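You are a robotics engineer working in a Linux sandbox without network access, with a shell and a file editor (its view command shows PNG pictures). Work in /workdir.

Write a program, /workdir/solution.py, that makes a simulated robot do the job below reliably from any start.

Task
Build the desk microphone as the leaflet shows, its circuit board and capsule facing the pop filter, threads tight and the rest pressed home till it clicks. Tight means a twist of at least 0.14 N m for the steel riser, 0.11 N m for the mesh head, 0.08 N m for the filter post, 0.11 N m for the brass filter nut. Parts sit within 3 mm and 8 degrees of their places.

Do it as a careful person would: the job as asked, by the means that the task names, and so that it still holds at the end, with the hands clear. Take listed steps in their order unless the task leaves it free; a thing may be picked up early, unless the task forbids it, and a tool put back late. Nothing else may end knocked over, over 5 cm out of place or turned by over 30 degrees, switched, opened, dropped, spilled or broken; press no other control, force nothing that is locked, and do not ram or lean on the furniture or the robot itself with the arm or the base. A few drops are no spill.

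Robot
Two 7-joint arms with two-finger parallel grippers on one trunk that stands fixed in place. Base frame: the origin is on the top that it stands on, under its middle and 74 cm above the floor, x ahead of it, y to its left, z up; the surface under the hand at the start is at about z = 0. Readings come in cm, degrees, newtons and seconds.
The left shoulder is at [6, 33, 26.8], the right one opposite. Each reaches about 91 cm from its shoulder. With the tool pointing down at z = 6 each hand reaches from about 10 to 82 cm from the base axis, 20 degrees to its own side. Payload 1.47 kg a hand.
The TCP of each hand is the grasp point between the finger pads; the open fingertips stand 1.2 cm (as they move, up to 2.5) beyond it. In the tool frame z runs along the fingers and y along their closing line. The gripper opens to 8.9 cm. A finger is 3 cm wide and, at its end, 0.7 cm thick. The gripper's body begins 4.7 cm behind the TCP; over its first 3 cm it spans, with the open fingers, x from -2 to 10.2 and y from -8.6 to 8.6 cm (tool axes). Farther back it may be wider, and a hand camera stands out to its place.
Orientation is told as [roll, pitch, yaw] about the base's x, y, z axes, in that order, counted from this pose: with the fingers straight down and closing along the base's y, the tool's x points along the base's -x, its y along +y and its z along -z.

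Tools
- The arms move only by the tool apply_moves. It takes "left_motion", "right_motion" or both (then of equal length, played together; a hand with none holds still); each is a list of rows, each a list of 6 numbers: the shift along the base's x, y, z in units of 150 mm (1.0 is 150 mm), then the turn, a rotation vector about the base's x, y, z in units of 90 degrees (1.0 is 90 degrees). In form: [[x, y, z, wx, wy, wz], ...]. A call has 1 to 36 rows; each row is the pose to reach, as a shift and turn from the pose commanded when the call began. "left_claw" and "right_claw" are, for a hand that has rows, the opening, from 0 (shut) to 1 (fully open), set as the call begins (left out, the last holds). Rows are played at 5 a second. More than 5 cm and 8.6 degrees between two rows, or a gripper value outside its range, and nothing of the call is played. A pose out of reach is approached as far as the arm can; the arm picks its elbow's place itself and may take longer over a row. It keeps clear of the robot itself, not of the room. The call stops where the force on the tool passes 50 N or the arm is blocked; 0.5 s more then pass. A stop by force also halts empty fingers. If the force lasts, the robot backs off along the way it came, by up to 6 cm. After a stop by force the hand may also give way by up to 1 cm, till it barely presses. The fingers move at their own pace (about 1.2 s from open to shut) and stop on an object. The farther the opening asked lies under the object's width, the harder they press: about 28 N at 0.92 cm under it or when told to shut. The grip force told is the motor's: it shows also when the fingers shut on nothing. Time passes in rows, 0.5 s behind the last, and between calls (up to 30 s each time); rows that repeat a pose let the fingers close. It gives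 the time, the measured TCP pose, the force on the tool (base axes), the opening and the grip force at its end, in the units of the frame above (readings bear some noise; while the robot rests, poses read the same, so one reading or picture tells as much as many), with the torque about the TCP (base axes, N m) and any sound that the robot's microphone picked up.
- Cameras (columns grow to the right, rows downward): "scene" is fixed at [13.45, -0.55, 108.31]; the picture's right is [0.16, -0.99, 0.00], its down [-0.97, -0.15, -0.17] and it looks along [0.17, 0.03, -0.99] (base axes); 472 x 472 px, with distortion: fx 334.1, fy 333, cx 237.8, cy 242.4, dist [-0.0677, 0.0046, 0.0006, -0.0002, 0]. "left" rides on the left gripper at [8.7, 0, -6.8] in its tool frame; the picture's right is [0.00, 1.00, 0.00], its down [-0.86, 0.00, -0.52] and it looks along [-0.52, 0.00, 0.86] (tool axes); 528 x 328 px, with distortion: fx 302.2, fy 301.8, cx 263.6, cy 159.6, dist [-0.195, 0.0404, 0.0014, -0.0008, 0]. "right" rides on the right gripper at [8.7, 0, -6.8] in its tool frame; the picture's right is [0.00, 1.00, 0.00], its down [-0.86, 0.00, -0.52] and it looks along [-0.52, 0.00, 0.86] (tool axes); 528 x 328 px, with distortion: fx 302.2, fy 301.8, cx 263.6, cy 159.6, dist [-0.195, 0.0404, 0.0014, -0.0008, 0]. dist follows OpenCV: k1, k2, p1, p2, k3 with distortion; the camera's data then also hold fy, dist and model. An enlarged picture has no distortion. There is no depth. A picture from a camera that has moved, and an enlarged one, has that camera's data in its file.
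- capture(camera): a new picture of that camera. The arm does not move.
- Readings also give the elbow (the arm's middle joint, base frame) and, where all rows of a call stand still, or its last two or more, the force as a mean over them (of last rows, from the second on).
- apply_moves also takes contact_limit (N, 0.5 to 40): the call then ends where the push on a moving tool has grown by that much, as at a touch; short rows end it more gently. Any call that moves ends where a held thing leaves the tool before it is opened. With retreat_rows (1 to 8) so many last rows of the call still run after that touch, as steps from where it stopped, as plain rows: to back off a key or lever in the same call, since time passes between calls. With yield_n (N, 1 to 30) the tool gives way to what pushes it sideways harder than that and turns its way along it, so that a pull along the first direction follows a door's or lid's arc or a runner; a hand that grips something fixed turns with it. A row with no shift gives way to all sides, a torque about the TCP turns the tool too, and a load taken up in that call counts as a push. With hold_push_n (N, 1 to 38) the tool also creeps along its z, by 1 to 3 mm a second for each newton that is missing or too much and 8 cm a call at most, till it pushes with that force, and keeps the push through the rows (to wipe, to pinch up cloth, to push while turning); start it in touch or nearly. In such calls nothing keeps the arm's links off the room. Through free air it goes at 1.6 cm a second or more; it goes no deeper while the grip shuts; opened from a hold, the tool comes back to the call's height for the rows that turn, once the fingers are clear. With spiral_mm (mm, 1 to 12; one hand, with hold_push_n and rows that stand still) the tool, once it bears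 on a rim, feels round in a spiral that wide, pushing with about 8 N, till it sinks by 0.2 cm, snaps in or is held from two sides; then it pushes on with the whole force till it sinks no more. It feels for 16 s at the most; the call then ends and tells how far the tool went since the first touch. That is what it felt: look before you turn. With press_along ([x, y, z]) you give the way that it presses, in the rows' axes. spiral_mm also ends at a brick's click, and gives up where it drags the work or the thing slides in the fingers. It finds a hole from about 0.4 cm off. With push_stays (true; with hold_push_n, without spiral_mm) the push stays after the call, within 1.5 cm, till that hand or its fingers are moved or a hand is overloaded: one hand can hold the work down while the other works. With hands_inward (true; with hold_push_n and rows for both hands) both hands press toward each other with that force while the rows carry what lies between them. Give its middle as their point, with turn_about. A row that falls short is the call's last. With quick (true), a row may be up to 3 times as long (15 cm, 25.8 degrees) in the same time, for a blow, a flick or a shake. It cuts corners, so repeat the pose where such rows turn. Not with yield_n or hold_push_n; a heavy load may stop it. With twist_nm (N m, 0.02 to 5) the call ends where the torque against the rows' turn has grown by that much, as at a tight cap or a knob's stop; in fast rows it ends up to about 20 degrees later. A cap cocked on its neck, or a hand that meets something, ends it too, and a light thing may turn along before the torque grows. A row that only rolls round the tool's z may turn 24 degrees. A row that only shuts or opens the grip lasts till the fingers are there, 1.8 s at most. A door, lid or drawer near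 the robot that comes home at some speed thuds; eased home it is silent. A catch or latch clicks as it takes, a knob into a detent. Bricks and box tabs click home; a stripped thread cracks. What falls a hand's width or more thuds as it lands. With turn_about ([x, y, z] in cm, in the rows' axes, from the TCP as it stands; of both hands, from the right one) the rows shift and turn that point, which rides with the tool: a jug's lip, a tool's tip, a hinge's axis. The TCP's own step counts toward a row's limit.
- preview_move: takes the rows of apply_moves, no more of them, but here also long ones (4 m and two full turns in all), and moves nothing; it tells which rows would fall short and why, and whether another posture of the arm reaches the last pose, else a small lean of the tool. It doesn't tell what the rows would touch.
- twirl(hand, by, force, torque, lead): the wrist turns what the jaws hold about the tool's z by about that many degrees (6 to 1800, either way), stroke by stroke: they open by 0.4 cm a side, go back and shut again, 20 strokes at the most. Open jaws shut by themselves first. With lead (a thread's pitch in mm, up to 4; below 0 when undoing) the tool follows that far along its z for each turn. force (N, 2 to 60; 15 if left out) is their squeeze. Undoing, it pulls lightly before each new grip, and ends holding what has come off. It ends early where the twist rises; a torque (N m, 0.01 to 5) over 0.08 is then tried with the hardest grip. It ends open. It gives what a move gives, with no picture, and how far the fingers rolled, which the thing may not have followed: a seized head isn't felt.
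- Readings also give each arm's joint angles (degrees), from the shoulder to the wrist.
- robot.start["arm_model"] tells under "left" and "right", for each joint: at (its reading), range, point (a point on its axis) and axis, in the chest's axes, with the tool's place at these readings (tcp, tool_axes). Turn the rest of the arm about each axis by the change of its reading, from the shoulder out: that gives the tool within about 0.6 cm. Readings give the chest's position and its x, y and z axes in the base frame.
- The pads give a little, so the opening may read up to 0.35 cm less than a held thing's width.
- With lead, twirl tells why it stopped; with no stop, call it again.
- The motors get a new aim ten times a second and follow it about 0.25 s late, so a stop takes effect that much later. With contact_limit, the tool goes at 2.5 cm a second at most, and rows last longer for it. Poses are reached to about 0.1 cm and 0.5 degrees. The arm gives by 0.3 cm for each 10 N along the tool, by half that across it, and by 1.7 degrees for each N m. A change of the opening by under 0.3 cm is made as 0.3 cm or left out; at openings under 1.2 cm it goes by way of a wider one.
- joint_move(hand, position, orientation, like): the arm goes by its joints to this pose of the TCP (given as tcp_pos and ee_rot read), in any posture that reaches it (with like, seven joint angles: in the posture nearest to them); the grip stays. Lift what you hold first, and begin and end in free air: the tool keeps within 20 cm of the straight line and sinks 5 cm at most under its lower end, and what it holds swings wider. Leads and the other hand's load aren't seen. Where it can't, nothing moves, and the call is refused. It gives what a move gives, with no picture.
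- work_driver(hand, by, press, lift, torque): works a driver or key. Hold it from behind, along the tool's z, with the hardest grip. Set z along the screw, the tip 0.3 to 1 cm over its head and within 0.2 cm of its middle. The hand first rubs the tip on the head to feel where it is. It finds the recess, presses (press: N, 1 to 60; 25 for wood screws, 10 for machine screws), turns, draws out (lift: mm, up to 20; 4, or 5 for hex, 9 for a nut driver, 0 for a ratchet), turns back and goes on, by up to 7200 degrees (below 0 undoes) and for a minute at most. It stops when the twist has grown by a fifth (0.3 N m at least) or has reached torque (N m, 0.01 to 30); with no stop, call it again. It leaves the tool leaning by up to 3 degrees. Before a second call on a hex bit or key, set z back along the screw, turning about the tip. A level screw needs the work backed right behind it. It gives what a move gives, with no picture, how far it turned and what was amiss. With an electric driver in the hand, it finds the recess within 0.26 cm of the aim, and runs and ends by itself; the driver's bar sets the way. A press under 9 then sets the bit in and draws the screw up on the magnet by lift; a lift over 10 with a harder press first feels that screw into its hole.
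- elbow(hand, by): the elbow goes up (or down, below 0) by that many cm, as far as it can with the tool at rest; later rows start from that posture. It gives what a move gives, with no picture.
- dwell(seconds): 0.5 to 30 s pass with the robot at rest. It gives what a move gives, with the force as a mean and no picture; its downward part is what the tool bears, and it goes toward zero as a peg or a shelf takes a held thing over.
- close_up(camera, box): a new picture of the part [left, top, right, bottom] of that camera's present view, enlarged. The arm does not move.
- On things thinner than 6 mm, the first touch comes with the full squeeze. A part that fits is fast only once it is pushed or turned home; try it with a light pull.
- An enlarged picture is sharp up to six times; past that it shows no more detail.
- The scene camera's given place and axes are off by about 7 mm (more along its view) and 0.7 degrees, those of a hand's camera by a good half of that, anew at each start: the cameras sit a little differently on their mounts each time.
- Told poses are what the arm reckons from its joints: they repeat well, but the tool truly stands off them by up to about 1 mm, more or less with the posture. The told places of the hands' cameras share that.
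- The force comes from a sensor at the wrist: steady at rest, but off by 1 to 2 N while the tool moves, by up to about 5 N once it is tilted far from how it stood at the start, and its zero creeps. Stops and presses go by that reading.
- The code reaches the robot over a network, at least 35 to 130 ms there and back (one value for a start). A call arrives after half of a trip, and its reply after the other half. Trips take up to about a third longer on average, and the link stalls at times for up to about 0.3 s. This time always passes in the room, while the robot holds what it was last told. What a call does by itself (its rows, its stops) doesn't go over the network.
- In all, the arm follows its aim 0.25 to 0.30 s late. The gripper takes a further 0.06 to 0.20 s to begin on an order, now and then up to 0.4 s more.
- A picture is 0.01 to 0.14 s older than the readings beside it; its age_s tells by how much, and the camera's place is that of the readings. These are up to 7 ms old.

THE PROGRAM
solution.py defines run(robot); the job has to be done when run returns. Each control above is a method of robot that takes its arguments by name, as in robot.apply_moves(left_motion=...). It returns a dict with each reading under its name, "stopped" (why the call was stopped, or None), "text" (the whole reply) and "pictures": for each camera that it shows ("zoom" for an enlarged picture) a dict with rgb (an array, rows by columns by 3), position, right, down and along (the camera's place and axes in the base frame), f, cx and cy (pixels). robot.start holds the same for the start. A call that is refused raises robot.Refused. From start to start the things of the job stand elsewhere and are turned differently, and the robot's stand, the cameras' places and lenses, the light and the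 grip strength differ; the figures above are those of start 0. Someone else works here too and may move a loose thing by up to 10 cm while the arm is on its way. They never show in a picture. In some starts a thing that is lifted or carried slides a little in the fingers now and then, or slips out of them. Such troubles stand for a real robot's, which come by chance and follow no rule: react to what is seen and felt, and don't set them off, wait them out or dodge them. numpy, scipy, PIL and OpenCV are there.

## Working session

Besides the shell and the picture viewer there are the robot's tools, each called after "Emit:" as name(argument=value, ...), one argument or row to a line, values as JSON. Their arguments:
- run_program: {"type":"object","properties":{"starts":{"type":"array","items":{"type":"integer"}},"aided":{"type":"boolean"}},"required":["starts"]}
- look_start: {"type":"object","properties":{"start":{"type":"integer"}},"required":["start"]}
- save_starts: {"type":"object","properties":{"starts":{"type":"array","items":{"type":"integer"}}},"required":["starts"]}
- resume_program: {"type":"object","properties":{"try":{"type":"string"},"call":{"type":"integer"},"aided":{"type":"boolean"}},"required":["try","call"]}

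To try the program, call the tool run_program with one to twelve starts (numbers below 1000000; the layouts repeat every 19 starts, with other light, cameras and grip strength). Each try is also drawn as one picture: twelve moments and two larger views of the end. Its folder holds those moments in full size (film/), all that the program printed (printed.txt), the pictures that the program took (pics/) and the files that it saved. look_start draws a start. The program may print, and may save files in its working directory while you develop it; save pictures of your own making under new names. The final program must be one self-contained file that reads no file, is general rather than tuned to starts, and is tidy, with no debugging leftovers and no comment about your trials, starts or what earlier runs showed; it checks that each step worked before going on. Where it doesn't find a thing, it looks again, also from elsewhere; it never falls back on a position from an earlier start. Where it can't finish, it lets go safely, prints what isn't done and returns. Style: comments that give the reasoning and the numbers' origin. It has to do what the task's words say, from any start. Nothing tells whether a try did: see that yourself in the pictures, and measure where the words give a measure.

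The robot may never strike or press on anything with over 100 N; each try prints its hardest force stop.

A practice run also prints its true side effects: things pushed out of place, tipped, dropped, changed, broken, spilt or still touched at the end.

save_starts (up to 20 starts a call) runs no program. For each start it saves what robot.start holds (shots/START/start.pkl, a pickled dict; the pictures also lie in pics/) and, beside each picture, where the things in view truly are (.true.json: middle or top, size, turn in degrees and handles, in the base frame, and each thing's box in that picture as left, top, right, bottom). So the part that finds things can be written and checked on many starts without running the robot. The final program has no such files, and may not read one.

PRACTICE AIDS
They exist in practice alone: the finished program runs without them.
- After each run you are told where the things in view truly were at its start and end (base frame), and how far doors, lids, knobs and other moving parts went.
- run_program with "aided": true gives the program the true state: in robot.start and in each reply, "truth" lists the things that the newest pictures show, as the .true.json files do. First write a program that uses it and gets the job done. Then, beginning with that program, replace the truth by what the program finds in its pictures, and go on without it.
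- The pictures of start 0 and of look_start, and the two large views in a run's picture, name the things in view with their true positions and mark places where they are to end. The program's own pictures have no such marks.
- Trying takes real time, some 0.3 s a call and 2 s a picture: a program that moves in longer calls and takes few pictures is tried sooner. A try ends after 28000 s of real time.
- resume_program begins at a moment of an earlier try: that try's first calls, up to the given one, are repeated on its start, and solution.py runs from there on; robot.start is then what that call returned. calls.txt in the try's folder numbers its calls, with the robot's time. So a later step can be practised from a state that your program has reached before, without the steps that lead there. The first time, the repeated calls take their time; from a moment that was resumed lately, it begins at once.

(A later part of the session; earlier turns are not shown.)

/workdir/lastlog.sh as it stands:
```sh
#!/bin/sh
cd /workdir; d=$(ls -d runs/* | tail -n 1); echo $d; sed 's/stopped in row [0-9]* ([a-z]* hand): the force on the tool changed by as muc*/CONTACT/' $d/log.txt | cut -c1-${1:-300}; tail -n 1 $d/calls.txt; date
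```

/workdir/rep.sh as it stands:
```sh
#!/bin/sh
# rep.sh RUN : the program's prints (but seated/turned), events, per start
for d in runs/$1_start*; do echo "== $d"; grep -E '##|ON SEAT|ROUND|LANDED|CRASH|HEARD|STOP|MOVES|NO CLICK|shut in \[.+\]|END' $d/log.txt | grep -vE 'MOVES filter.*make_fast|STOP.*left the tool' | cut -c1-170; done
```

Emit:
run_program(
  starts=[212,213,214,215,216,217,218,219,220,221,222,223],
  aided=true,
)

```text
start 212: the program ran to its end; ended at 1515 s after 872 calls; force stops 0; side effects: none; picture: runs/054_start212/film.png
truly, at the start (base frame, cm): cast microphone foot middle [36.4, 3.0, 1.4], turned 11.0 degrees; circuit board middle [46.6, 22.0, 2.0], turned 3.0 degrees; blue body sleeve middle [40.7, 40.5, 2.5], turned 154.0 degrees; red trim ring middle [8.7, -5.5, 0.3], turned 137.0 degrees; pop filter middle [38.7, -19.4, 3.9], turned 115.0 degrees; steel riser middle [18.8, 11.3, 1.1], turned 11.0 degrees; shock mount middle [34.9, 29.5, 1.3], turned -44.0 degrees; microphone frame middle [20.8, -2.8, 2.0], turned 64.0 degrees; copper capsule deck middle [53.5, -4.2, 1.4], turned 50.0 degrees; gold capsule middle [39.6, -27.6, 0.7], turned 169.0 degrees; mesh head middle [61.8, -4.2, 2.1], turned 28.0 degrees; filter post middle [45.3, -9.3, 7.2], turned -94.0 degrees; brass filter nut middle [29.3, -10.9, 0.7], turned -114.0 degrees; leaflet middle [63.3, 29.1, 13.3], turned -96.0 degrees; solder station heat knob middle [63.0, -44.1, 2.8], turned to 0.0 degrees (shut 0.0, open 270.0)
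truly, at the end (base frame, cm): cast microphone foot middle [36.4, 3.0, 1.4], turned 11.0 degrees; blue body sleeve middle [34.7, 1.6, 11.8], turned 165.0 degrees; red trim ring middle [34.8, 1.7, 14.9], turned -172.0 degrees; pop filter middle [42.2, 4.9, 17.7], turned 12.0 degrees; steel riser middle [34.7, 1.7, 4.1], turned -49.0 degrees; shock mount middle [34.7, 1.7, 6.9], turned -34.0 degrees; microphone frame middle [34.7, 1.7, 10.6], turned -168.0 degrees; copper capsule deck middle [34.7, 1.7, 15.3], turned 60.0 degrees; mesh head middle [34.7, 1.7, 17.9], turned 178.0 degrees; filter post middle [41.3, 8.6, 8.8], turned -24.0 degrees; brass filter nut middle [41.3, 8.6, 15.6], turned 50.0 degrees
truly, parts that move: solder station heat knob turns from 0 (shut) to 270 (open) degrees: 0 at the start, 0 to 0 on the way, 0 at the end

start 213: the program ran to its end; ended at 1552 s after 916 calls; force stops 0; side effects: none; picture: runs/054_start213/film.png
truly, at the start (base frame, cm): cast microphone foot middle [20.1, -3.8, 1.4], turned 119.0 degrees; circuit board middle [33.1, 5.0, 2.0], turned 164.0 degrees; blue body sleeve middle [38.3, 27.9, 2.5], turned 168.0 degrees; red trim ring middle [46.6, -23.3, 0.3], turned 134.0 degrees; pop filter middle [25.1, -37.6, 3.9], turned 0.0 degrees; steel riser middle [31.8, -27.8, 1.1], turned -71.0 degrees; shock mount middle [16.8, 23.9, 1.3], turned 42.0 degrees; microphone frame middle [39.9, -12.8, 2.0], turned 166.0 degrees; copper capsule deck middle [42.7, 10.4, 1.4], turned -59.0 degrees; gold capsule middle [54.8, -13.5, 0.7], turned 15.0 degrees; mesh head middle [15.2, -25.4, 2.1], turned 127.0 degrees; filter post middle [38.6, -20.9, 7.2], turned -59.0 degrees; brass filter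 nut middle [33.5, -18.9, 0.7], turned 89.0 degrees; leaflet middle [64.5, 14.1, 13.3], turned -101.0 degrees
truly, at the end (base frame, cm): cast microphone foot middle [20.0, -3.8, 1.4], turned 119.0 degrees; blue body sleeve middle [21.8, -5.0, 11.8], turned -73.0 degrees; red trim ring middle [21.8, -5.1, 14.9], turned -107.0 degrees; pop filter middle [16.6, 1.1, 17.7], turned 119.0 degrees; steel riser middle [21.8, -5.0, 4.1], turned 37.0 degrees; shock mount middle [21.8, -5.0, 6.9], turned 161.0 degrees; microphone frame middle [21.8, -5.0, 10.6], turned -60.0 degrees; copper capsule deck middle [21.8, -5.0, 15.3], turned 59.0 degrees; mesh head middle [21.8, -5.0, 17.9], turned 28.0 degrees; filter post middle [13.1, -0.9, 8.8], turned 65.0 degrees; brass filter nut middle [13.1, -0.9, 15.6], turned -81.0 degrees
truly, parts that move: solder station heat knob turns from 0 (shut) to 270 (open) degrees: 0 at the start, 0 to 0 on the way, 0 at the end

start 214: the program ran to its end; ended at 1399 s after 833 calls; force stops 0; side effects: none; picture: runs/054_start214/film.png
truly, at the start (base frame, cm): cast microphone foot middle [34.8, -1.1, 1.4], turned -88.0 degrees; circuit board middle [34.1, 21.0, 2.0], turned -62.0 degrees; blue body sleeve middle [21.2, 2.8, 2.5], turned 126.0 degrees; red trim ring middle [47.8, -2.2, 0.3], turned 153.0 degrees; pop filter middle [55.9, -16.3, 3.9], turned 141.0 degrees; steel riser middle [28.8, -14.8, 1.1], turned 154.0 degrees; shock mount middle [33.8, 31.0, 1.3], turned 74.0 degrees; microphone frame middle [44.3, -14.8, 2.0], turned 107.0 degrees; copper capsule deck middle [29.1, -36.4, 1.4], turned 9.0 degrees; gold capsule middle [42.5, -28.5, 0.7], turned -38.0 degrees; mesh head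 middle [56.2, -28.4, 2.1], turned -153.0 degrees; filter post middle [47.8, -22.1, 7.2], turned -103.0 degrees; brass filter nut middle [30.2, -24.7, 0.7], turned 72.0 degrees; leaflet middle [65.2, 18.3, 13.3], turned -96.0 degrees
truly, at the end (base frame, cm): cast microphone foot middle [34.8, -1.1, 1.4], turned -88.0 degrees; blue body sleeve middle [33.8, 0.7, 11.8], turned 38.0 degrees; red trim ring middle [33.8, 0.8, 14.9], turned 75.0 degrees; pop filter middle [35.7, -7.1, 17.7], turned -88.0 degrees; steel riser middle [33.8, 0.7, 4.1], turned -134.0 degrees; shock mount middle [33.8, 0.7, 6.9], turned -15.0 degrees; microphone frame middle [33.8, 0.7, 10.6], turned 91.0 degrees; copper capsule deck middle [33.8, 0.7, 15.3], turned -80.0 degrees; gold capsule middle [33.8, 0.7, 17.8], turned 92.0 degrees; mesh head middle [33.8, 0.7, 17.9], turned 92.0 degrees; filter post middle [39.6, -6.9, 8.8], turned -92.0 degrees; brass filter nut middle [39.6, -6.9, 15.6], turned 59.0 degrees
truly, parts that move: solder station heat knob turns from 0 (shut) to 270 (open) degrees: 0 at the start, 0 to 0 on the way, 0 at the end

start 215: the program ran to its end; ended at 836 s after 469 calls; force stops 0; side effects: none; picture: runs/054_start215/film.png
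truly, at the start (base frame, cm): cast microphone foot middle [18.4, 7.6, 1.4], turned -161.0 degrees; circuit board middle [24.2, 21.8, 2.0], turned 67.0 degrees; blue body sleeve middle [28.7, 30.6, 2.5], turned 63.0 degrees; red trim ring middle [46.9, -9.2, 0.3], turned 116.0 degrees; pop filter middle [43.1, -39.6, 3.9], turned 118.0 degrees; steel riser middle [39.1, 9.4, 1.1], turned -175.0 degrees; shock mount middle [39.0, 22.3, 1.3], turned -25.0 degrees; microphone frame middle [9.8, -13.9, 2.0], turned -14.0 degrees; copper capsule deck middle [19.4, -8.5, 1.4], turned -56.0 degrees; gold capsule middle [37.4, -19.2, 0.7], turned -87.0 degrees; mesh head middle [35.9, -7.0, 2.1], turned 104.0 degrees; filter post middle [30.1, -14.9, 7.2], turned -100.0 degrees; brass filter nut middle [26.1, -40.5, 0.7], turned 115.0 degrees; leaflet middle [57.3, 23.0, 13.3], turned -88.0 degrees; solder station heat knob middle [53.0, -49.1, 2.8], turned to 0.0 degrees (shut 0.0, open 270.0); solder station middle [60.2, -55.2, 6.8], turned -100.0 degrees
truly, at the end (base frame, cm): cast microphone foot middle [18.3, 7.6, 1.4], turned -161.0 degrees; circuit board middle [19.8, 9.1, 11.8], turned -161.0 degrees; blue body sleeve middle [19.7, 9.1, 11.8], turned -94.0 degrees; red trim ring middle [46.9, -9.2, 0.3], turned 116.0 degrees; pop filter middle [43.1, -39.6, 3.9], turned 118.0 degrees; steel riser middle [19.8, 9.2, 4.1], turned -133.0 degrees; shock mount middle [19.8, 9.2, 6.9], turned 176.0 degrees; microphone frame middle [19.8, 9.2, 10.6], turned 18.0 degrees; copper capsule deck middle [0.0, -24.4, 1.3], turned 164.0 degrees; gold capsule middle [37.4, -19.2, 0.7], turned -87.0 degrees; mesh head middle [35.9, -7.0, 2.1], turned 104.0 degrees; filter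 post middle [30.1, -14.9, 7.2], turned -100.0 degrees; brass filter nut middle [26.1, -40.5, 0.7], turned 115.0 degrees
truly, parts that move: solder station heat knob turns from 0 (shut) to 270 (open) degrees: 0 at the start, 0 to 0 on the way, 0 at the end

start 216: the program ran to its end; ended at 1539 s after 862 calls; force stops 0; side effects: none; picture: runs/054_start216/film.png
truly, at the start (base frame, cm): cast microphone foot middle [29.0, 16.2, 1.4], turned -24.0 degrees; circuit board middle [44.8, 26.9, 2.0], turned 104.0 degrees; blue body sleeve middle [24.4, 30.3, 2.5], turned 93.0 degrees; red trim ring middle [30.5, -15.1, 0.3], turned -19.0 degrees; pop filter middle [28.9, -4.7, 3.9], turned 111.0 degrees; steel riser middle [26.0, 45.9, 1.1], turned -91.0 degrees; shock mount middle [46.4, 36.7, 1.3], turned -135.0 degrees; microphone frame middle [35.0, 32.7, 2.0], turned -127.0 degrees; copper capsule deck middle [49.7, 16.4, 1.4], turned 107.0 degrees; gold capsule middle [40.3, -19.2, 0.7], turned -40.0 degrees; mesh head middle [48.8, -7.1, 2.1], turned 121.0 degrees; filter post middle [56.3, -2.3, 7.2], turned -53.0 degrees; brass filter nut middle [30.2, -29.3, 0.7], turned -127.0 degrees; leaflet middle [66.1, 28.5, 13.3], turned -94.0 degrees; solder station heat knob middle [63.0, -39.1, 2.8], turned to 0.0 degrees (shut 0.0, open 270.0); solder station middle [70.2, -45.2, 6.8], turned -100.0 degrees
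truly, at the end (base frame, cm): cast microphone foot middle [29.0, 16.2, 1.4], turned -24.0 degrees; blue body sleeve middle [26.9, 16.1, 11.8], turned 69.0 degrees; red trim ring middle [26.8, 16.1, 14.9], turned -43.0 degrees; pop filter middle [34.8, 14.5, 17.7], turned -23.0 degrees; steel riser middle [26.8, 16.1, 4.1], turned 67.0 degrees; shock mount middle [26.8, 16.1, 6.9], turned -159.0 degrees; microphone frame middle [26.8, 16.1, 10.6], turned 156.0 degrees; copper capsule deck middle [26.8, 16.1, 15.3], turned 83.0 degrees; mesh head middle [26.8, 16.1, 17.9], turned 116.0 degrees; filter post middle [36.2, 18.0, 8.8], turned 34.0 degrees; brass filter nut middle [36.2, 18.0, 15.6], turned -65.0 degrees
truly, parts that move: solder station heat knob turns from 0 (shut) to 270 (open) degrees: 0 at the start, 0 to 0 on the way, 0 at the end

start 217: the program ran to its end; ended at 1671 s after 1011 calls; force stops 0; side effects: none; picture: runs/054_start217/film.png
truly, at the start (base frame, cm): cast microphone foot middle [36.5, 10.7, 1.4], turned -107.0 degrees; circuit board middle [50.3, 44.7, 2.0], turned 59.0 degrees; blue body sleeve middle [35.1, 25.7, 2.5], turned -94.0 degrees; red trim ring middle [25.1, 26.5, 0.3], turned 70.0 degrees; pop filter middle [61.4, -11.4, 3.9], turned -34.0 degrees; steel riser middle [45.1, 37.8, 1.1], turned 2.0 degrees; shock mount middle [49.3, 53.7, 1.3], turned 77.0 degrees; microphone frame middle [43.3, 29.1, 2.0], turned 177.0 degrees; copper capsule deck middle [49.8, 4.5, 1.4], turned -177.0 degrees; gold capsule middle [53.8, -19.7, 0.7], turned 62.0 degrees; mesh head middle [34.8, -2.7, 2.1], turned -2.0 degrees; filter post middle [51.2, -1.6, 7.2], turned -67.0 degrees; brass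 filter nut middle [24.3, 6.1, 0.7], turned 103.0 degrees; leaflet middle [67.3, 30.7, 13.3], turned -88.0 degrees
truly, at the end (base frame, cm): cast microphone foot middle [36.5, 10.7, 1.4], turned -107.0 degrees; blue body sleeve middle [36.1, 12.8, 11.8], turned 159.0 degrees; red trim ring middle [36.1, 12.8, 14.9], turned -38.0 degrees; pop filter middle [35.4, 4.8, 17.7], turned -107.0 degrees; steel riser middle [36.1, 12.8, 4.1], turned 67.0 degrees; shock mount middle [36.1, 12.8, 6.9], turned -31.0 degrees; microphone frame middle [36.1, 12.8, 10.6], turned 74.0 degrees; copper capsule deck middle [36.1, 12.8, 15.3], turned 70.0 degrees; mesh head middle [36.1, 12.8, 17.9], turned 71.0 degrees; filter post middle [39.1, 3.7, 8.8], turned -45.0 degrees; brass filter nut middle [39.1, 3.7, 15.6], turned 128.0 degrees
truly, parts that move: solder station heat knob turns from 0 (shut) to 270 (open) degrees: 0 at the start, 0 to 0 on the way, 0 at the end

start 218: the program ran to its end; ended at 1688 s after 989 calls; force stops 0; side effects: none; picture: runs/054_start218/film.png
truly, at the start (base frame, cm): cast microphone foot middle [17.3, -13.1, 1.4], turned -12.0 degrees; circuit board middle [32.5, 8.3, 2.0], turned -14.0 degrees; blue body sleeve middle [44.7, 40.3, 2.5], turned 61.0 degrees; red trim ring middle [21.7, -26.6, 0.3], turned -137.0 degrees; pop filter middle [24.4, -34.9, 3.9], turned -74.0 degrees; steel riser middle [45.6, -14.3, 1.1], turned 86.0 degrees; shock mount middle [18.6, 14.7, 1.3], turned 78.0 degrees; microphone frame middle [11.5, 0.6, 2.0], turned -86.0 degrees; copper capsule deck middle [11.4, -25.3, 1.4], turned 85.0 degrees; gold capsule middle [44.5, -32.2, 0.7], turned -129.0 degrees; mesh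 head middle [27.5, -46.9, 2.1], turned -44.0 degrees; filter post middle [41.9, -24.8, 7.2], turned -74.0 degrees; brass filter nut middle [30.5, -18.2, 0.7], turned -62.0 degrees; leaflet middle [63.2, 10.6, 13.3], turned -90.0 degrees; solder station heat knob middle [58.0, -54.1, 2.8], turned to 0.0 degrees (shut 0.0, open 270.0); solder station middle [65.2, -60.2, 6.8], turned -100.0 degrees
truly, at the end (base frame, cm): cast microphone foot middle [17.3, -13.1, 1.4], turned -11.0 degrees; blue body sleeve middle [15.3, -13.7, 11.8], turned 49.0 degrees; red trim ring middle [15.3, -13.7, 14.9], turned 118.0 degrees; pop filter middle [23.3, -13.6, 17.7], turned -11.0 degrees; steel riser middle [15.2, -13.7, 4.1], turned -87.0 degrees; shock mount middle [15.2, -13.7, 6.9], turned 66.0 degrees; microphone frame middle [15.2, -13.7, 10.6], turned 167.0 degrees; mesh head middle [15.2, -13.7, 17.9], turned -57.0 degrees; filter post middle [24.0, -9.8, 8.8], turned -56.0 degrees; brass filter nut middle [24.0, -9.8, 15.6], turned -120.0 degrees
truly, parts that move: solder station heat knob turns from 0 (shut) to 270 (open) degrees: 0 at the start, 0 to 0 on the way, 0 at the end

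start 219: the program ran to its end; ended at 1610 s after 925 calls; force stops 1, the hardest at 50 N; side effects: none; picture: runs/054_start219/film.png
truly, at the start (base frame, cm): cast microphone foot middle [28.2, 2.2, 1.4], turned -106.0 degrees; circuit board middle [33.9, 36.4, 2.0], turned -161.0 degrees; blue body sleeve middle [27.7, 43.7, 2.5], turned -161.0 degrees; red trim ring middle [17.5, -43.0, 0.3], turned 28.0 degrees; pop filter middle [49.8, -2.5, 3.9], turned -164.0 degrees; steel riser middle [15.7, 25.8, 1.1], turned -159.0 degrees; shock mount middle [38.8, 20.3, 1.3], turned 71.0 degrees; microphone frame middle [24.0, 19.7, 2.0], turned -57.0 degrees; copper capsule deck middle [25.7, -32.0, 1.4], turned -88.0 degrees; gold capsule middle [43.0, -35.9, 0.7], turned -169.0 degrees; mesh head middle [14.5, -11.0, 2.1], turned 86.0 degrees; filter post middle [39.0, -14.7, 7.2], turned -80.0 degrees; brass filter nut middle [29.2, -25.1, 0.7], turned -172.0 degrees; leaflet middle [61.5, 28.3, 13.3], turned -91.0 degrees; solder station heat knob middle [58.0, -49.1, 2.8], turned to 0.0 degrees (shut 0.0, open 270.0); solder station middle [65.2, -55.2, 6.8], turned -100.0 degrees
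truly, at the end (base frame, cm): cast microphone foot middle [28.2, 2.5, 1.4], turned -106.0 degrees; blue body sleeve middle [27.8, 4.5, 11.8], turned 93.0 degrees; red trim ring middle [27.8, 4.6, 14.9], turned -169.0 degrees; pop filter middle [27.2, -3.4, 17.7], turned -106.0 degrees; steel riser middle [27.8, 4.6, 4.1], turned 57.0 degrees; shock mount middle [27.8, 4.6, 6.9], turned -35.0 degrees; microphone frame middle [27.8, 4.6, 10.6], turned 73.0 degrees; copper capsule deck middle [27.8, 4.6, 15.3], turned 165.0 degrees; mesh head middle [27.8, 4.6, 17.9], turned 72.0 degrees; filter post middle [31.0, -4.5, 8.8], turned -87.0 degrees; brass filter nut middle [31.0, -4.5, 15.6], turned 153.0 degrees
truly, parts that move: solder station heat knob turns from 0 (shut) to 270 (open) degrees: 0 at the start, 0 to 0 on the way, 0 at the end

start 220: the program ran to its end; ended at 1834 s after 1100 calls; force stops 0; side effects: none; picture: runs/054_start220/film.png
truly, at the start (base frame, cm): cast microphone foot middle [17.1, 9.2, 1.4], turned 160.0 degrees; circuit board middle [44.0, 16.5, 2.0], turned -58.0 degrees; blue body sleeve middle [39.5, 32.4, 2.5], turned -42.0 degrees; red trim ring middle [36.6, -8.8, 0.3], turned 144.0 degrees; pop filter middle [10.4, -20.5, 3.9], turned -160.0 degrees; steel riser middle [31.6, 26.8, 1.1], turned -151.0 degrees; shock mount middle [21.5, -9.5, 1.3], turned 135.0 degrees; microphone frame middle [47.3, 5.3, 2.0], turned 74.0 degrees; copper capsule deck middle [34.5, 0.6, 1.4], turned -24.0 degrees; gold capsule middle [36.4, -33.2, 0.7], turned 172.0 degrees; mesh head middle [55.9, -16.1, 2.1], turned -14.0 degrees; filter post middle [42.8, -16.6, 7.2], turned -124.0 degrees; brass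 filter nut middle [29.8, -20.0, 0.7], turned 11.0 degrees; solder station heat knob middle [63.0, -54.1, 2.8], turned to 0.0 degrees (shut 0.0, open 270.0); leaflet middle [67.2, 14.4, 13.3], turned -89.0 degrees; solder station middle [70.2, -60.2, 6.8], turned -100.0 degrees
truly, at the end (base frame, cm): cast microphone foot middle [17.0, 9.1, 1.4], turned 160.0 degrees; blue body sleeve middle [19.1, 9.4, 11.8], turned 113.0 degrees; red trim ring middle [19.1, 9.4, 14.9], turned -15.0 degrees; pop filter middle [11.1, 10.5, 17.7], turned 160.0 degrees; steel riser middle [19.1, 9.4, 4.1], turned 101.0 degrees; shock mount middle [19.1, 9.4, 6.9], turned -65.0 degrees; microphone frame middle [19.1, 9.4, 10.6], turned 159.0 degrees; mesh head middle [19.1, 9.4, 17.9], turned 109.0 degrees; filter post middle [9.9, 6.8, 8.8], turned -94.0 degrees; brass filter nut middle [9.9, 6.8, 15.6], turned 146.0 degrees
truly, parts that move: solder station heat knob turns from 0 (shut) to 270 (open) degrees: 0 at the start, 0 to 0 on the way, 0 at the end

start 221: the program ran to its end; ended at 1516 s after 892 calls; force stops 0; side effects: none; picture: runs/054_start221/film.png
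truly, at the start (base frame, cm): cast microphone foot middle [33.4, -4.0, 1.4], turned -94.0 degrees; circuit board middle [47.3, -1.0, 2.0], turned 101.0 degrees; blue body sleeve middle [37.5, 15.1, 2.5], turned 9.0 degrees; red trim ring middle [38.5, -28.8, 0.3], turned -75.0 degrees; pop filter middle [56.8, -33.9, 3.9], turned 60.0 degrees; steel riser middle [26.4, -22.5, 1.1], turned 39.0 degrees; shock mount middle [55.0, -6.3, 1.3], turned -9.0 degrees; microphone frame middle [48.5, 8.2, 2.0], turned 72.0 degrees; copper capsule deck middle [20.9, -7.4, 1.4], turned 159.0 degrees; gold capsule middle [37.5, -19.9, 0.7], turned 51.0 degrees; mesh head middle [44.1, -9.0, 2.1], turned -92.0 degrees; filter post middle [49.2, -16.4, 7.2], turned -94.0 degrees; brass filter nut middle [40.0, -51.8, 0.7], turned -52.0 degrees; solder station heat knob middle [63.0, -54.1, 2.8], turned to 0.0 degrees (shut 0.0, open 270.0); leaflet middle [67.1, 19.9, 13.3], turned -89.0 degrees; solder station middle [70.2, -60.2, 6.8], turned -100.0 degrees
truly, at the end (base frame, cm): cast microphone foot middle [33.4, -4.1, 1.4], turned -94.0 degrees; circuit board middle [32.5, -2.1, 11.8], turned -96.0 degrees; blue body sleeve middle [32.5, -2.1, 11.8], turned -86.0 degrees; red trim ring middle [32.6, -2.1, 14.9], turned -170.0 degrees; pop filter middle [33.6, -10.1, 17.7], turned -94.0 degrees; steel riser middle [32.6, -2.1, 4.1], turned -104.0 degrees; shock mount middle [32.6, -2.1, 6.9], turned -102.0 degrees; microphone frame middle [32.6, -2.1, 10.6], turned 84.0 degrees; copper capsule deck middle [32.6, -2.1, 15.3], turned 66.0 degrees; mesh head middle [32.6, -2.1, 17.9], turned 97.0 degrees; filter post middle [37.6, -10.3, 8.8], turned -88.0 degrees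; brass filter nut middle [37.6, -10.3, 15.6], turned -25.0 degrees
truly, parts that move: solder station heat knob turns from 0 (shut) to 270 (open) degrees: 0 at the start, 0 to 0 on the way, 0 at the end

start 222: the program ran to its end; ended at 1461 s after 843 calls; force stops 0; side effects: none; picture: runs/054_start222/film.png
truly, at the start (base frame, cm): cast microphone foot middle [41.1, 6.7, 1.4], turned -17.0 degrees; circuit board middle [21.4, -1.5, 2.0], turned 165.0 degrees; blue body sleeve middle [23.6, 43.0, 2.5], turned 6.0 degrees; red trim ring middle [16.7, -21.7, 0.3], turned 23.0 degrees; pop filter middle [28.6, -27.4, 3.9], turned 30.0 degrees; steel riser middle [43.7, 24.4, 1.1], turned 159.0 degrees; shock mount middle [41.1, 35.1, 1.3], turned 51.0 degrees; microphone frame middle [30.6, 29.9, 2.0], turned 30.0 degrees; copper capsule deck middle [24.6, 16.8, 1.4], turned 67.0 degrees; gold capsule middle [29.9, -8.6, 0.7], turned 122.0 degrees; mesh head middle [49.1, -20.5, 2.1], turned -112.0 degrees; filter post middle [53.6, -9.7, 7.2], turned -110.0 degrees; brass filter nut middle [21.2, 4.1, 0.7], turned -83.0 degrees; leaflet middle [66.7, 25.8, 13.3], turned -90.0 degrees
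truly, at the end (base frame, cm): cast microphone foot middle [41.1, 6.7, 1.4], turned -17.0 degrees; blue body sleeve middle [39.0, 6.3, 11.8], turned -11.0 degrees; red trim ring middle [39.1, 6.2, 14.9], turned 5.0 degrees; pop filter middle [47.0, 5.5, 17.7], turned -16.0 degrees; steel riser middle [39.0, 6.3, 4.1], turned 99.0 degrees; shock mount middle [39.0, 6.3, 6.9], turned 35.0 degrees; microphone frame middle [39.0, 6.3, 10.6], turned 164.0 degrees; copper capsule deck middle [39.0, 6.3, 15.3], turned 51.0 degrees; gold capsule middle [39.0, 6.3, 17.8], turned 163.0 degrees; mesh head middle [39.0, 6.3, 17.9], turned -58.0 degrees; filter post middle [48.1, 9.4, 8.8], turned -37.0 degrees; brass filter nut middle [48.1, 9.4, 15.6], turned -82.0 degrees
truly, parts that move: solder station heat knob turns from 0 (shut) to 270 (open) degrees: 0 at the start, 0 to 0 on the way, 0 at the end

start 223: the program ran to its end; ended at 1602 s after 954 calls; force stops 0; side effects: none; picture: runs/054_start223/film.png
truly, at the start (base frame, cm): cast microphone foot middle [41.9, -0.4, 1.4], turned 175.0 degrees; circuit board middle [42.0, 10.5, 2.0], turned 28.0 degrees; blue body sleeve middle [22.9, 10.7, 2.5], turned -112.0 degrees; red trim ring middle [22.5, -34.4, 0.3], turned 178.0 degrees; pop filter middle [38.7, -20.0, 3.9], turned -164.0 degrees; steel riser middle [18.0, -2.3, 1.1], turned 83.0 degrees; shock mount middle [25.9, 41.7, 1.3], turned -147.0 degrees; microphone frame middle [45.1, 17.7, 2.0], turned -129.0 degrees; copper capsule deck middle [22.2, -12.5, 1.4], turned 18.0 degrees; gold capsule middle [49.1, -15.3, 0.7], turned -66.0 degrees; mesh head middle [27.0, -24.4, 2.1], turned -93.0 degrees; filter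 post middle [55.8, -2.0, 7.2], turned -113.0 degrees; brass filter nut middle [56.7, -27.7, 0.7], turned 164.0 degrees; leaflet middle [63.5, 25.3, 13.3], turned -88.0 degrees; solder station heat knob middle [63.0, -44.1, 2.8], turned to 0.0 degrees (shut 0.0, open 270.0)
truly, at the end (base frame, cm): cast microphone foot middle [41.9, -0.4, 1.4], turned 175.0 degrees; blue body sleeve middle [43.9, 0.4, 11.8], turned 62.0 degrees; red trim ring middle [44.0, 0.4, 14.9], turned 12.0 degrees; pop filter middle [35.9, -0.4, 17.7], turned 176.0 degrees; steel riser middle [43.9, 0.4, 4.1], turned 45.0 degrees; shock mount middle [43.9, 0.4, 6.9], turned 29.0 degrees; microphone frame middle [43.9, 0.4, 10.6], turned 175.0 degrees; copper capsule deck middle [43.9, 0.4, 15.3], turned -167.0 degrees; gold capsule middle [43.9, 0.4, 17.8], turned -5.0 degrees; mesh head middle [43.9, 0.4, 17.9], turned 79.0 degrees; filter post middle [35.7, -4.4, 8.8], turned -59.0 degrees; brass filter nut middle [35.7, -4.4, 15.6], turned -113.0 degrees
truly, parts that move: solder station heat knob turns from 0 (shut) to 270 (open) degrees: 0 at the start, 0 to 0 on the way, 0 at the end
```

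```bash
cd /workdir; ./rep.sh 054; tail -40 runs/054_start215/log.txt | cut -c1-200
```

```text
== runs/054_start212
[198 353s]    MOVES frame [20.0, 14.9, 3.3] -> [23.6, 18.7, 3.3] tilt 0 take
[200 353s]    MOVES frame [23.8, 18.9, 3.3] -> [25.5, 20.7, 3.3] tilt 0 take/look/confirm/identify
[201 353s]    MOVES frame [25.5, 20.7, 3.3] -> [26.4, 21.6, 3.3] tilt 0 take/look/identify
[201 353s] ## Setback: the frame has been moved.
[872 1515s] END real 1706 s cpu 90 s 132 views
== runs/054_start213
[45 65s]    shut in ['head']
[916 1552s] END real 1728 s cpu 87 s 134 views
== runs/054_start214
[833 1399s] END real 1609 s cpu 87 s 124 views
== runs/054_start215
[60 96s]    MOVES mount [39.0, 22.3, 1.3] -> [38.9, 22.9, 1.3] tilt 0 put_down/carry
[61 98s] ## Setback: the riser slipped out of the fingers.
[347 621s]    HEARD heard: thud build_in/carry
[348 623s] ## Setback: the deck slipped out of the fingers.
[468 830s] ## Not done: the deck can't be found. Not built in: deck, capsule, ring, head, post, filter, nut.
[469 836s] END real 1105 s cpu 100 s 155 views
== runs/054_start216
[862 1539s] END real 1624 s cpu 83 s 128 views
== runs/054_start217
[259 444s] ## Setback: the frame lies otherwise than it seemed.
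[275 465s] ## Setback: the frame slipped out of the fingers.
[338 572s] ## Setback: the frame slipped out of the fingers.
[1011 1672s] END real 1805 s cpu 125 s 155 views
== runs/054_start218
[58 98s]    shut in ['frame', 'deck']
[71 123s] ## Setback: the frame slipped out of the fingers.
[111 198s]    MOVES ring [21.7, -26.6, 0.3] -> [33.2, -30.1, 0.3] tilt 0 put_down/carry
[112 200s] ## Setback: the deck slipped out of the fingers.
[551 955s]    MOVES head [35.0, -44.8, 2.8] -> [35.0, -38.6, 2.8] tilt 0 take
[554 960s] ## Setback: the jaws missed the head.
[582 1009s] ## Setback: the right arm didn't get to where it was sent.
[595 1034s]    ON SEAT head True [15.2, -13.7, 18.2]
[989 1688s] END real 1788 s cpu 106 s 157 views
== runs/054_start219
[51 80s] ## Setback: the right arm can't take the riser that way.
[53 86s] ## Setback: the right arm can't take the riser that way.
[925 1610s] END real 1788 s cpu 105 s 140 views
== runs/054_start220
[52 75s]    MOVES riser [31.6, 26.8, 1.1] -> [37.3, 25.3, 1.1] tilt 90 take
[53 75s]    MOVES riser [37.3, 25.3, 1.1] -> [38.0, 25.0, 1.1] tilt 90 take/look
[54 75s] ## Setback: the riser has been moved.
[100 160s] ## Setback: the riser slipped out of the fingers.
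[118 183s]    MOVES head [55.9, -16.1, 2.1] -> [56.1, -15.8, 2.1] tilt 90 put_down/carry
[119 186s] ## Setback: the riser slipped out of the fingers.
[341 570s] ## Setback: the board slipped out of the fingers.
[387 638s] ## Setback: the sleeve slipped out of the fingers.
[474 797s] ## Setback: the capsule slipped out of the fingers.
[605 1023s] ## Setback: the head slipped out of the fingers.
[1100 1834s] END real 2034 s cpu 120 s 169 views
== runs/054_start221
[46 68s]    shut in ['capsule', 'head']
[373 637s]    NO CLICK
[892 1516s] END real 1717 s cpu 86 s 127 views
== runs/054_start222
[843 1461s] END real 1692 s cpu 85 s 123 views
== runs/054_start223
[465 791s]    MOVES ring [32.0, -39.0, 0.3] -> [26.5, -40.6, 0.3] tilt 0 take
[468 796s] ## Setback: the jaws missed the ring.
[954 1602s] END real 1833 s cpu 108 s 142 views
[397 717s]    identify [ 52. -63.] None
[398 717s]    identify [50. 25.] None
[399 717s]    identify [18.  8.] None
[402 725s]    identify [ 64. -49.] None
[403 725s]    identify [ 70. -14.] None
[407 738s]    identify [ 69. -15.] None
[408 738s]    identify [47. 52.] None
[411 744s]    identify [26. 64.] None
[412 744s]    identify [18.  8.] None
[416 754s]    identify [ 24. -72.] None
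[417 754s]    identify [56.  3.] None
[420 759s]    identify [ 60. -48.] None
[421 759s]    identify [51.  5.] None
[425 770s]    identify [64. -6.] None
[429 780s]    identify [ 12. -71.] None
[430 780s]    identify [18.  8.] None
[433 783s]    identify [ 52. -70.] None
[434 783s]    identify [ 52. -49.] None
[435 783s]    identify [67.  4.] None
[438 789s]    identify [ 38. -71.] None
[439 789s]    identify [ 60. -46.] None
[440 789s]    identify [50.  2.] None
[441 789s]    identify [18.  8.] None
[447 804s]    identify [56.  6.] None
[448 804s]    identify [48. 30.] None
[449 804s]    identify [46. 64.] None
[450 804s]    identify [18.  8.] None
[453 813s]    identify [ 52. -11.] None
[454 813s]    identify [70. 13.] None
[455 813s]    identify [36. 63.] None
[456 813s]    identify [50. 48.] None
[457 813s]    identify [18.  8.] None
[460 821s]    identify [71. 47.] None
[461 821s]    identify [18.  8.] None
[464 825s]    identify [42. 57.] None
[467 830s]    identify [45. 60.] None
[468 830s]    identify [ 7. 26.] None
[468 830s] ## Not done: the deck can't be found. Not built in: deck, capsule, ring, head, post, filter, nut.
[469 836s] FINAL riser [-0. -0. -0.] t0; mount [-0. -0.  0.] t0; frame [-0. -0.  0.] t0 y-1; board [-0.   0.1  0. ] t0 y0; sleeve [0.1 0.  0. ] t0; deck [ 29.6  25.3 -14. ] t148; capsule [ -7.4  32.6 
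[469 836s] END real 1105 s cpu 100 s 155 views
```

```bash
cd /workdir; cat src/j_bench.py
```

```text
# ======================================================================================
# The bench: what is known to stand where, and the looking that keeps this true.
# ======================================================================================
LEAST_MERIT = 0.65      # see recognise: a true reading scores 0.75 or more,
SURE_MERIT = 1.1        # and a false one less than this

# Camera places, and the tool's yaw and pitch, for the left hand; the right one mirrors them. At a pitch of 31
# the camera looks straight down. The first looks back along the leaflet's slope; the first three together
# show all of the bench ahead; the others show it again with the fingers elsewhere, and behind the arm's column.
LOOKOUTS = [((70, 22, 46), 180, 10), ((42, 48, 56), 180, 31), ((24, 20, 56), 0, 31), ((44, 4, 48), 180, 31),
            ((16, 60, 50), 0, 31), ((32, 46, 48), 0, 31), ((56, 42, 48), 180, 31), ((20, 4, 48), 0, 31), ((62, 12, 52), 180, 31)]


def thickness(mask):
    """For each pixel of a mask, its distance from the mask's border."""
    return cv2.distanceTransform(mask.astype(np.uint8), cv2.DIST_L2, 5)


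def patches_of(mask):
    count, labels = cv2.connectedComponents(mask.astype(np.uint8))
    areas = np.bincount(labels.ravel())
    return (labels == k for k in range(1, count) if areas[k] > 20)


class Bench:
    def __init__(self, robot):
        self.hands = [Hand(robot, side) for side in ('left', 'right')]
        self.foot = Part('foot')
        self.loose = [Part(name) for name in ORDER[1:]]
        self.seats = {}         # the parts that are built in, with their poses in the foot's axes
        self.clutter = Clutter()
        self.circled = []       # the places that have been looked at from all sides

    def unheld(self, parts):
        return [part for part in parts if not any(hand.load and hand.load.part is part for hand in self.hands)]

    def standing(self):
        return [part for part in self.unheld([self.foot] + self.loose) if part.T is not None]

    def missing(self):
        return [part for part in [self.foot] + self.loose if part.T is None and part.last_seen is not None]

    def foot_yaw(self):
        return heading(self.foot.T[:3, 0])

    def built_in(self, part):
        self.loose.remove(part)
        self.seats[part] = pose([*STEPS[part.name].xy, STEPS[part.name].home])
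        self.foot.solids = self.foot.solids + moved(part.solids, self.seats[part])

    def things(self, hand, without=()):
        """What this hand has to keep clear of while the other one is parked."""
        places = [(part, part.T) for part in self.standing()]
        places += [(part, self.foot.T @ seat) for part, seat in self.seats.items() if self.foot.T is not None]
        found = [balls(apply(T, part.cloud), 0.15) for part, T in places if part not in without]
        for each in self.hands:
            base = each.chain.shoulder * [1, 1, 0]      # the robot keeps 7 cm from an arm's flange, 6 from its column
            found += [balls([base], 7.0), rod(base, each.chain.shoulder, 6.0)]
            if each is not hand:
                joints = each.chain.forward(each.rest[1])[0]
                found += [rod(joints[1], joints[3], 8), rod(joints[3], joints[6], 8)]
        return np.vstack(found + [MAST, self.clutter.balls])

    # ---- moves of an empty hand
    def withdraw(self, hand):
        if hand.gripping and not hand.load:     # a step has broken off with the jaws on something that stays
            hand.jaws(hand.opening + 1.2)
        if hand.height < HIGH - 1:
            ways = ways_up(hand.chain, hand.q, hand.T, hand_shape(hand.opening, hand.load), self.things(hand))
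            poses = next((poses for poses, _ in ways if hand.can_follow(poses)), None)
            if poses:
                return hand.follow(poses)
            try:
                hand.rise(HIGH - hand.height)
            except Setback:     # the robot's own body is in the way, so draw the hand in first
                hand.go(shifted(hand.T, 0.3 * (hand.stance(0)[0] - hand.T)[:3, 3]), contact_limit=5)
                raise
        return None

    def park(self, hand):
        if not hand.parked:
            self.withdraw(hand)
            hand.jump(*hand.rest)
            hand.parked = True

    def ready(self, hand):
        """Parks the other hand, and lifts this one to where it may swing."""
        for other in self.hands:
            if other is not hand:
                self.park(other)
        self.withdraw(hand)
        if hand.opening < FULL_OPENING - 0.5:
            hand.jaws(FULL_OPENING)     # out of the camera's way

    # ---- looking
    def survey(self):
        """Both cameras are calibrated and look the whole bench over."""
        for hand in self.hands:
            hand.rise(max(0, HIGH + 4 - hand.height))
        for hand in self.hands:
            calibrated = False
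            for lookout in LOOKOUTS[:3]:
                if self.go_to_lookout(hand, *lookout):
                    calibrated = calibrated or hand.calibrate()
                    self.look(hand)

    def search(self):
        """Looks for what is missing, first near where it was last seen, then everywhere and more closely."""
        for eager in (False, True):
            left = [(hand, *lookout) for hand in self.hands for lookout in (LOOKOUTS if eager else LOOKOUTS[1:5])]
            while left and self.missing():
                near = self.missing()[0].last_seen
                left.sort(key=lambda item: np.linalg.norm((np.multiply(item[1], [1, item[0].outward, 1]) - near)[:2]))
                hand = left[0][0]
                if self.go_to_lookout(*left.pop(0)):
                    self.look(hand, eager)
                    if self.foot.T is not None and self.missing():
                        self.look_on_plate(hand)
        for part in self.missing():
            part.last_seen = None

    def go_to_lookout(self, hand, place, yaw, pitch):
        """Returns whether the hand got there."""
        R = tool_axes(yaw, pitch)
        T = pose(np.multiply(place, [1, hand.outward, 1]) - R @ TOLD_MOUNT[:3, 3], R)
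        self.ready(hand)
        for q in hand.postures(T)[:1]:
            with suppress(Setback):
                hand.jump(T, q)
        return alike(hand.T, T, 1.5, 5)

    def look_round(self, place):
        """Space that hasn't been seen through counts as filled, so looking at a tight place from all sides
        may show more room there. Returns whether that was worth a try."""
        if cdist([place], self.clutter.balls[:, :3]).min() > 20 or any(np.linalg.norm(place - seen) < 8 for seen in self.circled):
            return False
        self.circled.append(place)
        hand = min(self.hands, key=lambda hand: hand.strain(place))
        for bearing in range(0, 360, 45):
            eye = np.clip(place + 22 * level(bearing), [25, -74, 48], [74, 74, 48])     # it stays over the bench
            if self.go_to_lookout(hand, eye * [1, hand.outward, 1], bearing + 180, 15):
                self.look(hand)
        return True

    def look(self, hand, eager=False):
        """Checks the known parts in a wide picture, and examines whatever else stands on the bench."""
        view = hand.view()
        scale = view.scale(view.at_height(view.centre, 0))
        colours = Colours(view, hand.cast, scale)
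        for part in self.standing():
            core = thickness(view.cover(part.solids, part.T)) > 0.45 * scale
            if core.any() and view.shows(view.project(apply(part.T, part.corners))).mean() > 0.7 \
                    and not self.behind_column(view.eye, part.centre()):
                bare = colours.bench[core].mean()       # polished steel may mirror the bench, so look closer
                steel = part.name not in HUES and part is not self.foot
                if bare > (0.06 if part is self.foot else 0.15) and not self.confirm(hand, part, [part]) \
                        and (bare > 0.6 or not steel):
                    part.lose()
        examined = np.zeros_like(view.blocked)
        while True:
            known = np.any([view.cover(part.solids, part.T, 0.6 * scale) for part in self.standing()] + [0 * examined], 0)
            blob, parts = self.next_blob(view, colours, scale, known, examined, eager)
            if blob is None:
                break
            rows, columns = np.nonzero(blob)
            low, high = np.array([columns.min(), rows.min()]), np.array([columns.max(), rows.max()])
            outline = [view.at_height(pixel, 0) for pixel in (low, high, (low[0], high[1]), (high[0], low[1]))]
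            spread = np.clip(max(high - low) / scale / 2 - 1.5, 1.0, 4.0)
            found = self.identify(hand, parts, outline, view.at_height((low + high) / 2, 0), spread)
            taken = view.cover(found.solids, found.T, 1.2 * scale) if found else blob
            examined |= taken if (taken & blob & ~examined).any() else blob
        # Small patches amid the bench are parts and their shadows; they hide no clutter.
        free = colours.bench | known
        for patch in patches_of(~free & ~view.blocked):
            if patch.sum() < 60 * scale ** 2 and not (patch[[0, -1]].any() or patch[:, [0, -1]].any()):
                free |= patch
        self.clutter.carve(view, thickness(free | view.blocked) > 0.4 * scale,
                           thickness(~(colours.pale | view.blocked)) > 3.5 * scale)     # its drawings are narrower

    def behind_column(self, eye, point):
        """Whether an arm's column hides the point. It mirrors the bench, and so would pass for that."""
        line = np.linspace(eye, point, 30)
        columns = [hand.chain.shoulder[:2] for hand in self.hands]
        return cdist(line[line[:, 2] < 36, :2], columns).min() < 7

    def next_blob(self, view, colours, scale, known, examined, eager):
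        """The unexplained patch that is most likely a part, and the parts that it could be."""
        unknown = ~(colours.bench | view.blocked | known)
        core = thickness(unknown) > 3.6 * scale        # only the foot is thicker than 7 cm
        best = 0.25 if eager else 0.75, None, None
        if self.foot.T is None:
            for patch in patches_of(core & ~examined):
                if 12 < patch.sum() / scale ** 2 < 120 and self.in_reach(view, patch):
                    return thickness(~patch) < 3.6 * scale, [self.foot]
        whole = thickness(np.pad(~view.blocked, 1))[1:-1, 1:-1] > 2
        for patch in patches_of(unknown & ~examined & (thickness(~core) > 4.2 * scale)):
            if 1.2 < patch.sum() / scale ** 2 < 110 and (colours.evidence[patch] > 0.9).sum() > 0.3 * scale ** 2 \
                    and (eager or whole[patch].all()) and self.in_reach(view, patch):
                around = thickness(~patch)
                alone = (colours.bench | known)[(around > 0.3 * scale) & (around < 1.0 * scale)].mean()
                best = max(best, (alone, patch, self.unheld(self.loose)), key=lambda item: item[0])
        return best[1:] if best[2] else (None, None)

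    def in_reach(self, view, patch):
        p = view.at_height(np.argwhere(patch).mean(0)[::-1], 0)
        return 0 < p[0] < 76 and abs(p[1]) < 72 and all(np.linalg.norm((p - hand.chain.shoulder)[:2]) > 7 for hand in self.hands)

    def identify(self, hand, parts, outline, at, spread, expected=None):
        """Which of the parts stands within this outline, going by an enlarged picture; its pose is noted.
        The point at lies on what it rests on."""
        view, on_plate = hand.view(outline, 1.8), at[2] > PLATE / 2 and self.foot.T is not None
        for other in self.standing():
            if other is not expected:
                solids = [LETTERING] + other.solids[1:] if on_plate and other is self.foot else other.solids
                view.blocked |= view.cover(solids, other.T, 0.15 * view.scale(at))
        if on_plate:
            view.plate = view.cover(self.foot.solids[:1], self.foot.T)
        readings = recognise(parts, view, hand.cast, at, spread, expected)
        for merit, part, T in sorted(readings, key=lambda reading: -reading[0] - 0.15 * (reading[1].T is None)):
            # It takes a better reading to move a known part, or to put one back to where it wasn't found before.
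            least = LEAST_MERIT + 0.1 * sum(np.linalg.norm(part.centre(T) - place) < 4 for place in part.vacated)
            if part.T is not None:
                least = LEAST_MERIT if part is expected else np.clip(part.merit - 0.1, 0.85, SURE_MERIT)
            if merit > least and (not on_plate or view.plate[view.cover(part.solids, T)].any()):
                part.T, part.merit = T, merit
                return part
        return None

    def look_on_plate(self, hand):
        """A part that has got away may have come to rest on the foot."""
        corners = apply(self.foot.T, self.foot.corners)
        if hand.lens.shows(hand.lens.project(apply(inv(hand.T @ hand.mount), corners))).mean() > 0.5:
            self.identify(hand, self.missing(), corners, self.foot.centre() * [1, 1, 0] + PLATE * Z, 9.0)

    def confirm(self, hand, part, rivals):
        """Measures a known part anew. Returns whether it is still there, and isn't one of its rivals after all."""
        eye, centre = hand.T @ hand.mount[:, 3], part.centre()
        at = centre + (centre - eye[:3]) * (centre[2] - part.floor()) / (eye[2] - centre[2])    # the ground right behind it
        return self.identify(hand, rivals, apply(part.T, part.corners), at, 1.2, part) is part

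    def check(self, hand):
        """Looks whether everything still stands as it did when the move under way was planned."""
        before = [(part, part.centre()) for part in self.standing()]
        self.look(hand)
        for part, centre in before:
            if part.T is None or np.linalg.norm(part.centre() - centre) > 1.2:
                raise Moved(f'the {part.name} has been moved')
```

```bash
cd /workdir; grep -n -iE "passed|50 N|force on the tool (rose|pass|exce)" runs/054_start219/detail.txt | cut -c1-260 | head; grep -oE "stopped in row [0-9]+ \([a-z ]+\): .*" runs/054_start219/detail.txt | sed 's/row [0-9]*//' | sort | uniq -c; sed -n '/^\[34[0-9] /p' runs/054_start215/detail.txt | cut -c1-230
```

```text
80:[144 259s] run_down a l 26 {'hold_push_n': 3, 'twist_nm': 0.05} [27.89  4.53  5.69] [ -0.4  -0.7 176.3] F [-3.9  3.5 -0.2] tz 0.01 w 2.16 | [27.8, 4.6, 4.5] -41.0 0 stopped in row 20 (left hand): the force on the tool passed its limit 
     10 stopped in  (left hand): the force on the tool changed by as muc
      9 stopped in  (left hand): the force on the tool changed by as much
      1 stopped in  (left hand): the force on the tool passed its limit 
      1 stopped in  (left hand): the torque grew by the amount asked; th
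      7 stopped in  (right hand): the force on the tool changed by as mu
      1 stopped in  (right hand): the force on the tool changed by as mu pf [(-87.0, 0), (-106.0, 11)]
      9 stopped in  (right hand): the force on the tool changed by as muc
      2 stopped in  (right hand): the torque grew by the amount asked; th
      2 stopped in  (right hand): the torque grew by the amount asked; th pf [(-87.0, 0), (-106.0, 0)]
[340 606s] take a l 11 {'left_claw': 0.57} [19.24 -8.61 10.33] [ -0.1   0.  110. ] F [ 0.2 -0.4 -0.4] tz 0.0 w 5.06 | [19.4, -8.5, 1.4] -56.0 0 
[343 608s] take a l 2 {} [19.32 -8.41 10.24] [  0.4   0.  110.1] F [ 0.4 -0.6 -0.3] tz 0.0 w 5.06 | [19.4, -8.5, 1.4] -56.0 0 
[344 612s] take a l 14 {'contact_limit': 5} [19.36 -8.4   3.3 ] [ -0.1  -0.1 110. ] F [ 0.2 -0.4 -0.5] tz 0.0 w 5.06 | [19.4, -8.5, 1.4] -56.0 0 
[345 613s] take a l 1 {'left_claw': 0.0} [19.35 -8.39  3.31] [  0.    0.  109.9] F [ 0.2 -0.5 -0.3] tz 0.0 w 3.23 | [19.4, -8.4, 1.4] -56.0 0 
[347 621s] carry a l 36 {} [19.38 -6.67 24.51] [ -0.3   0.1 -51.3] F [ 0.4 -0.3 -0.4] tz 0.0 w 0.0 | [4.9, -20.3, 3.1] 145.0 12 stopped in row 34 (left hand): the held thing left the tool; the comma heard: thud
[348 623s] carry d l 0 {'seconds': 1.5} [19.39 -6.67 24.51] [ -0.2   0.1 -51.3] F [ 0.2 -0.5 -0.5] tz 0.0 w 0.0 | [0.0, -24.4, 1.3] 164.0 148 
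[348 623s] ## Setback: the deck slipped out of the fingers.
```

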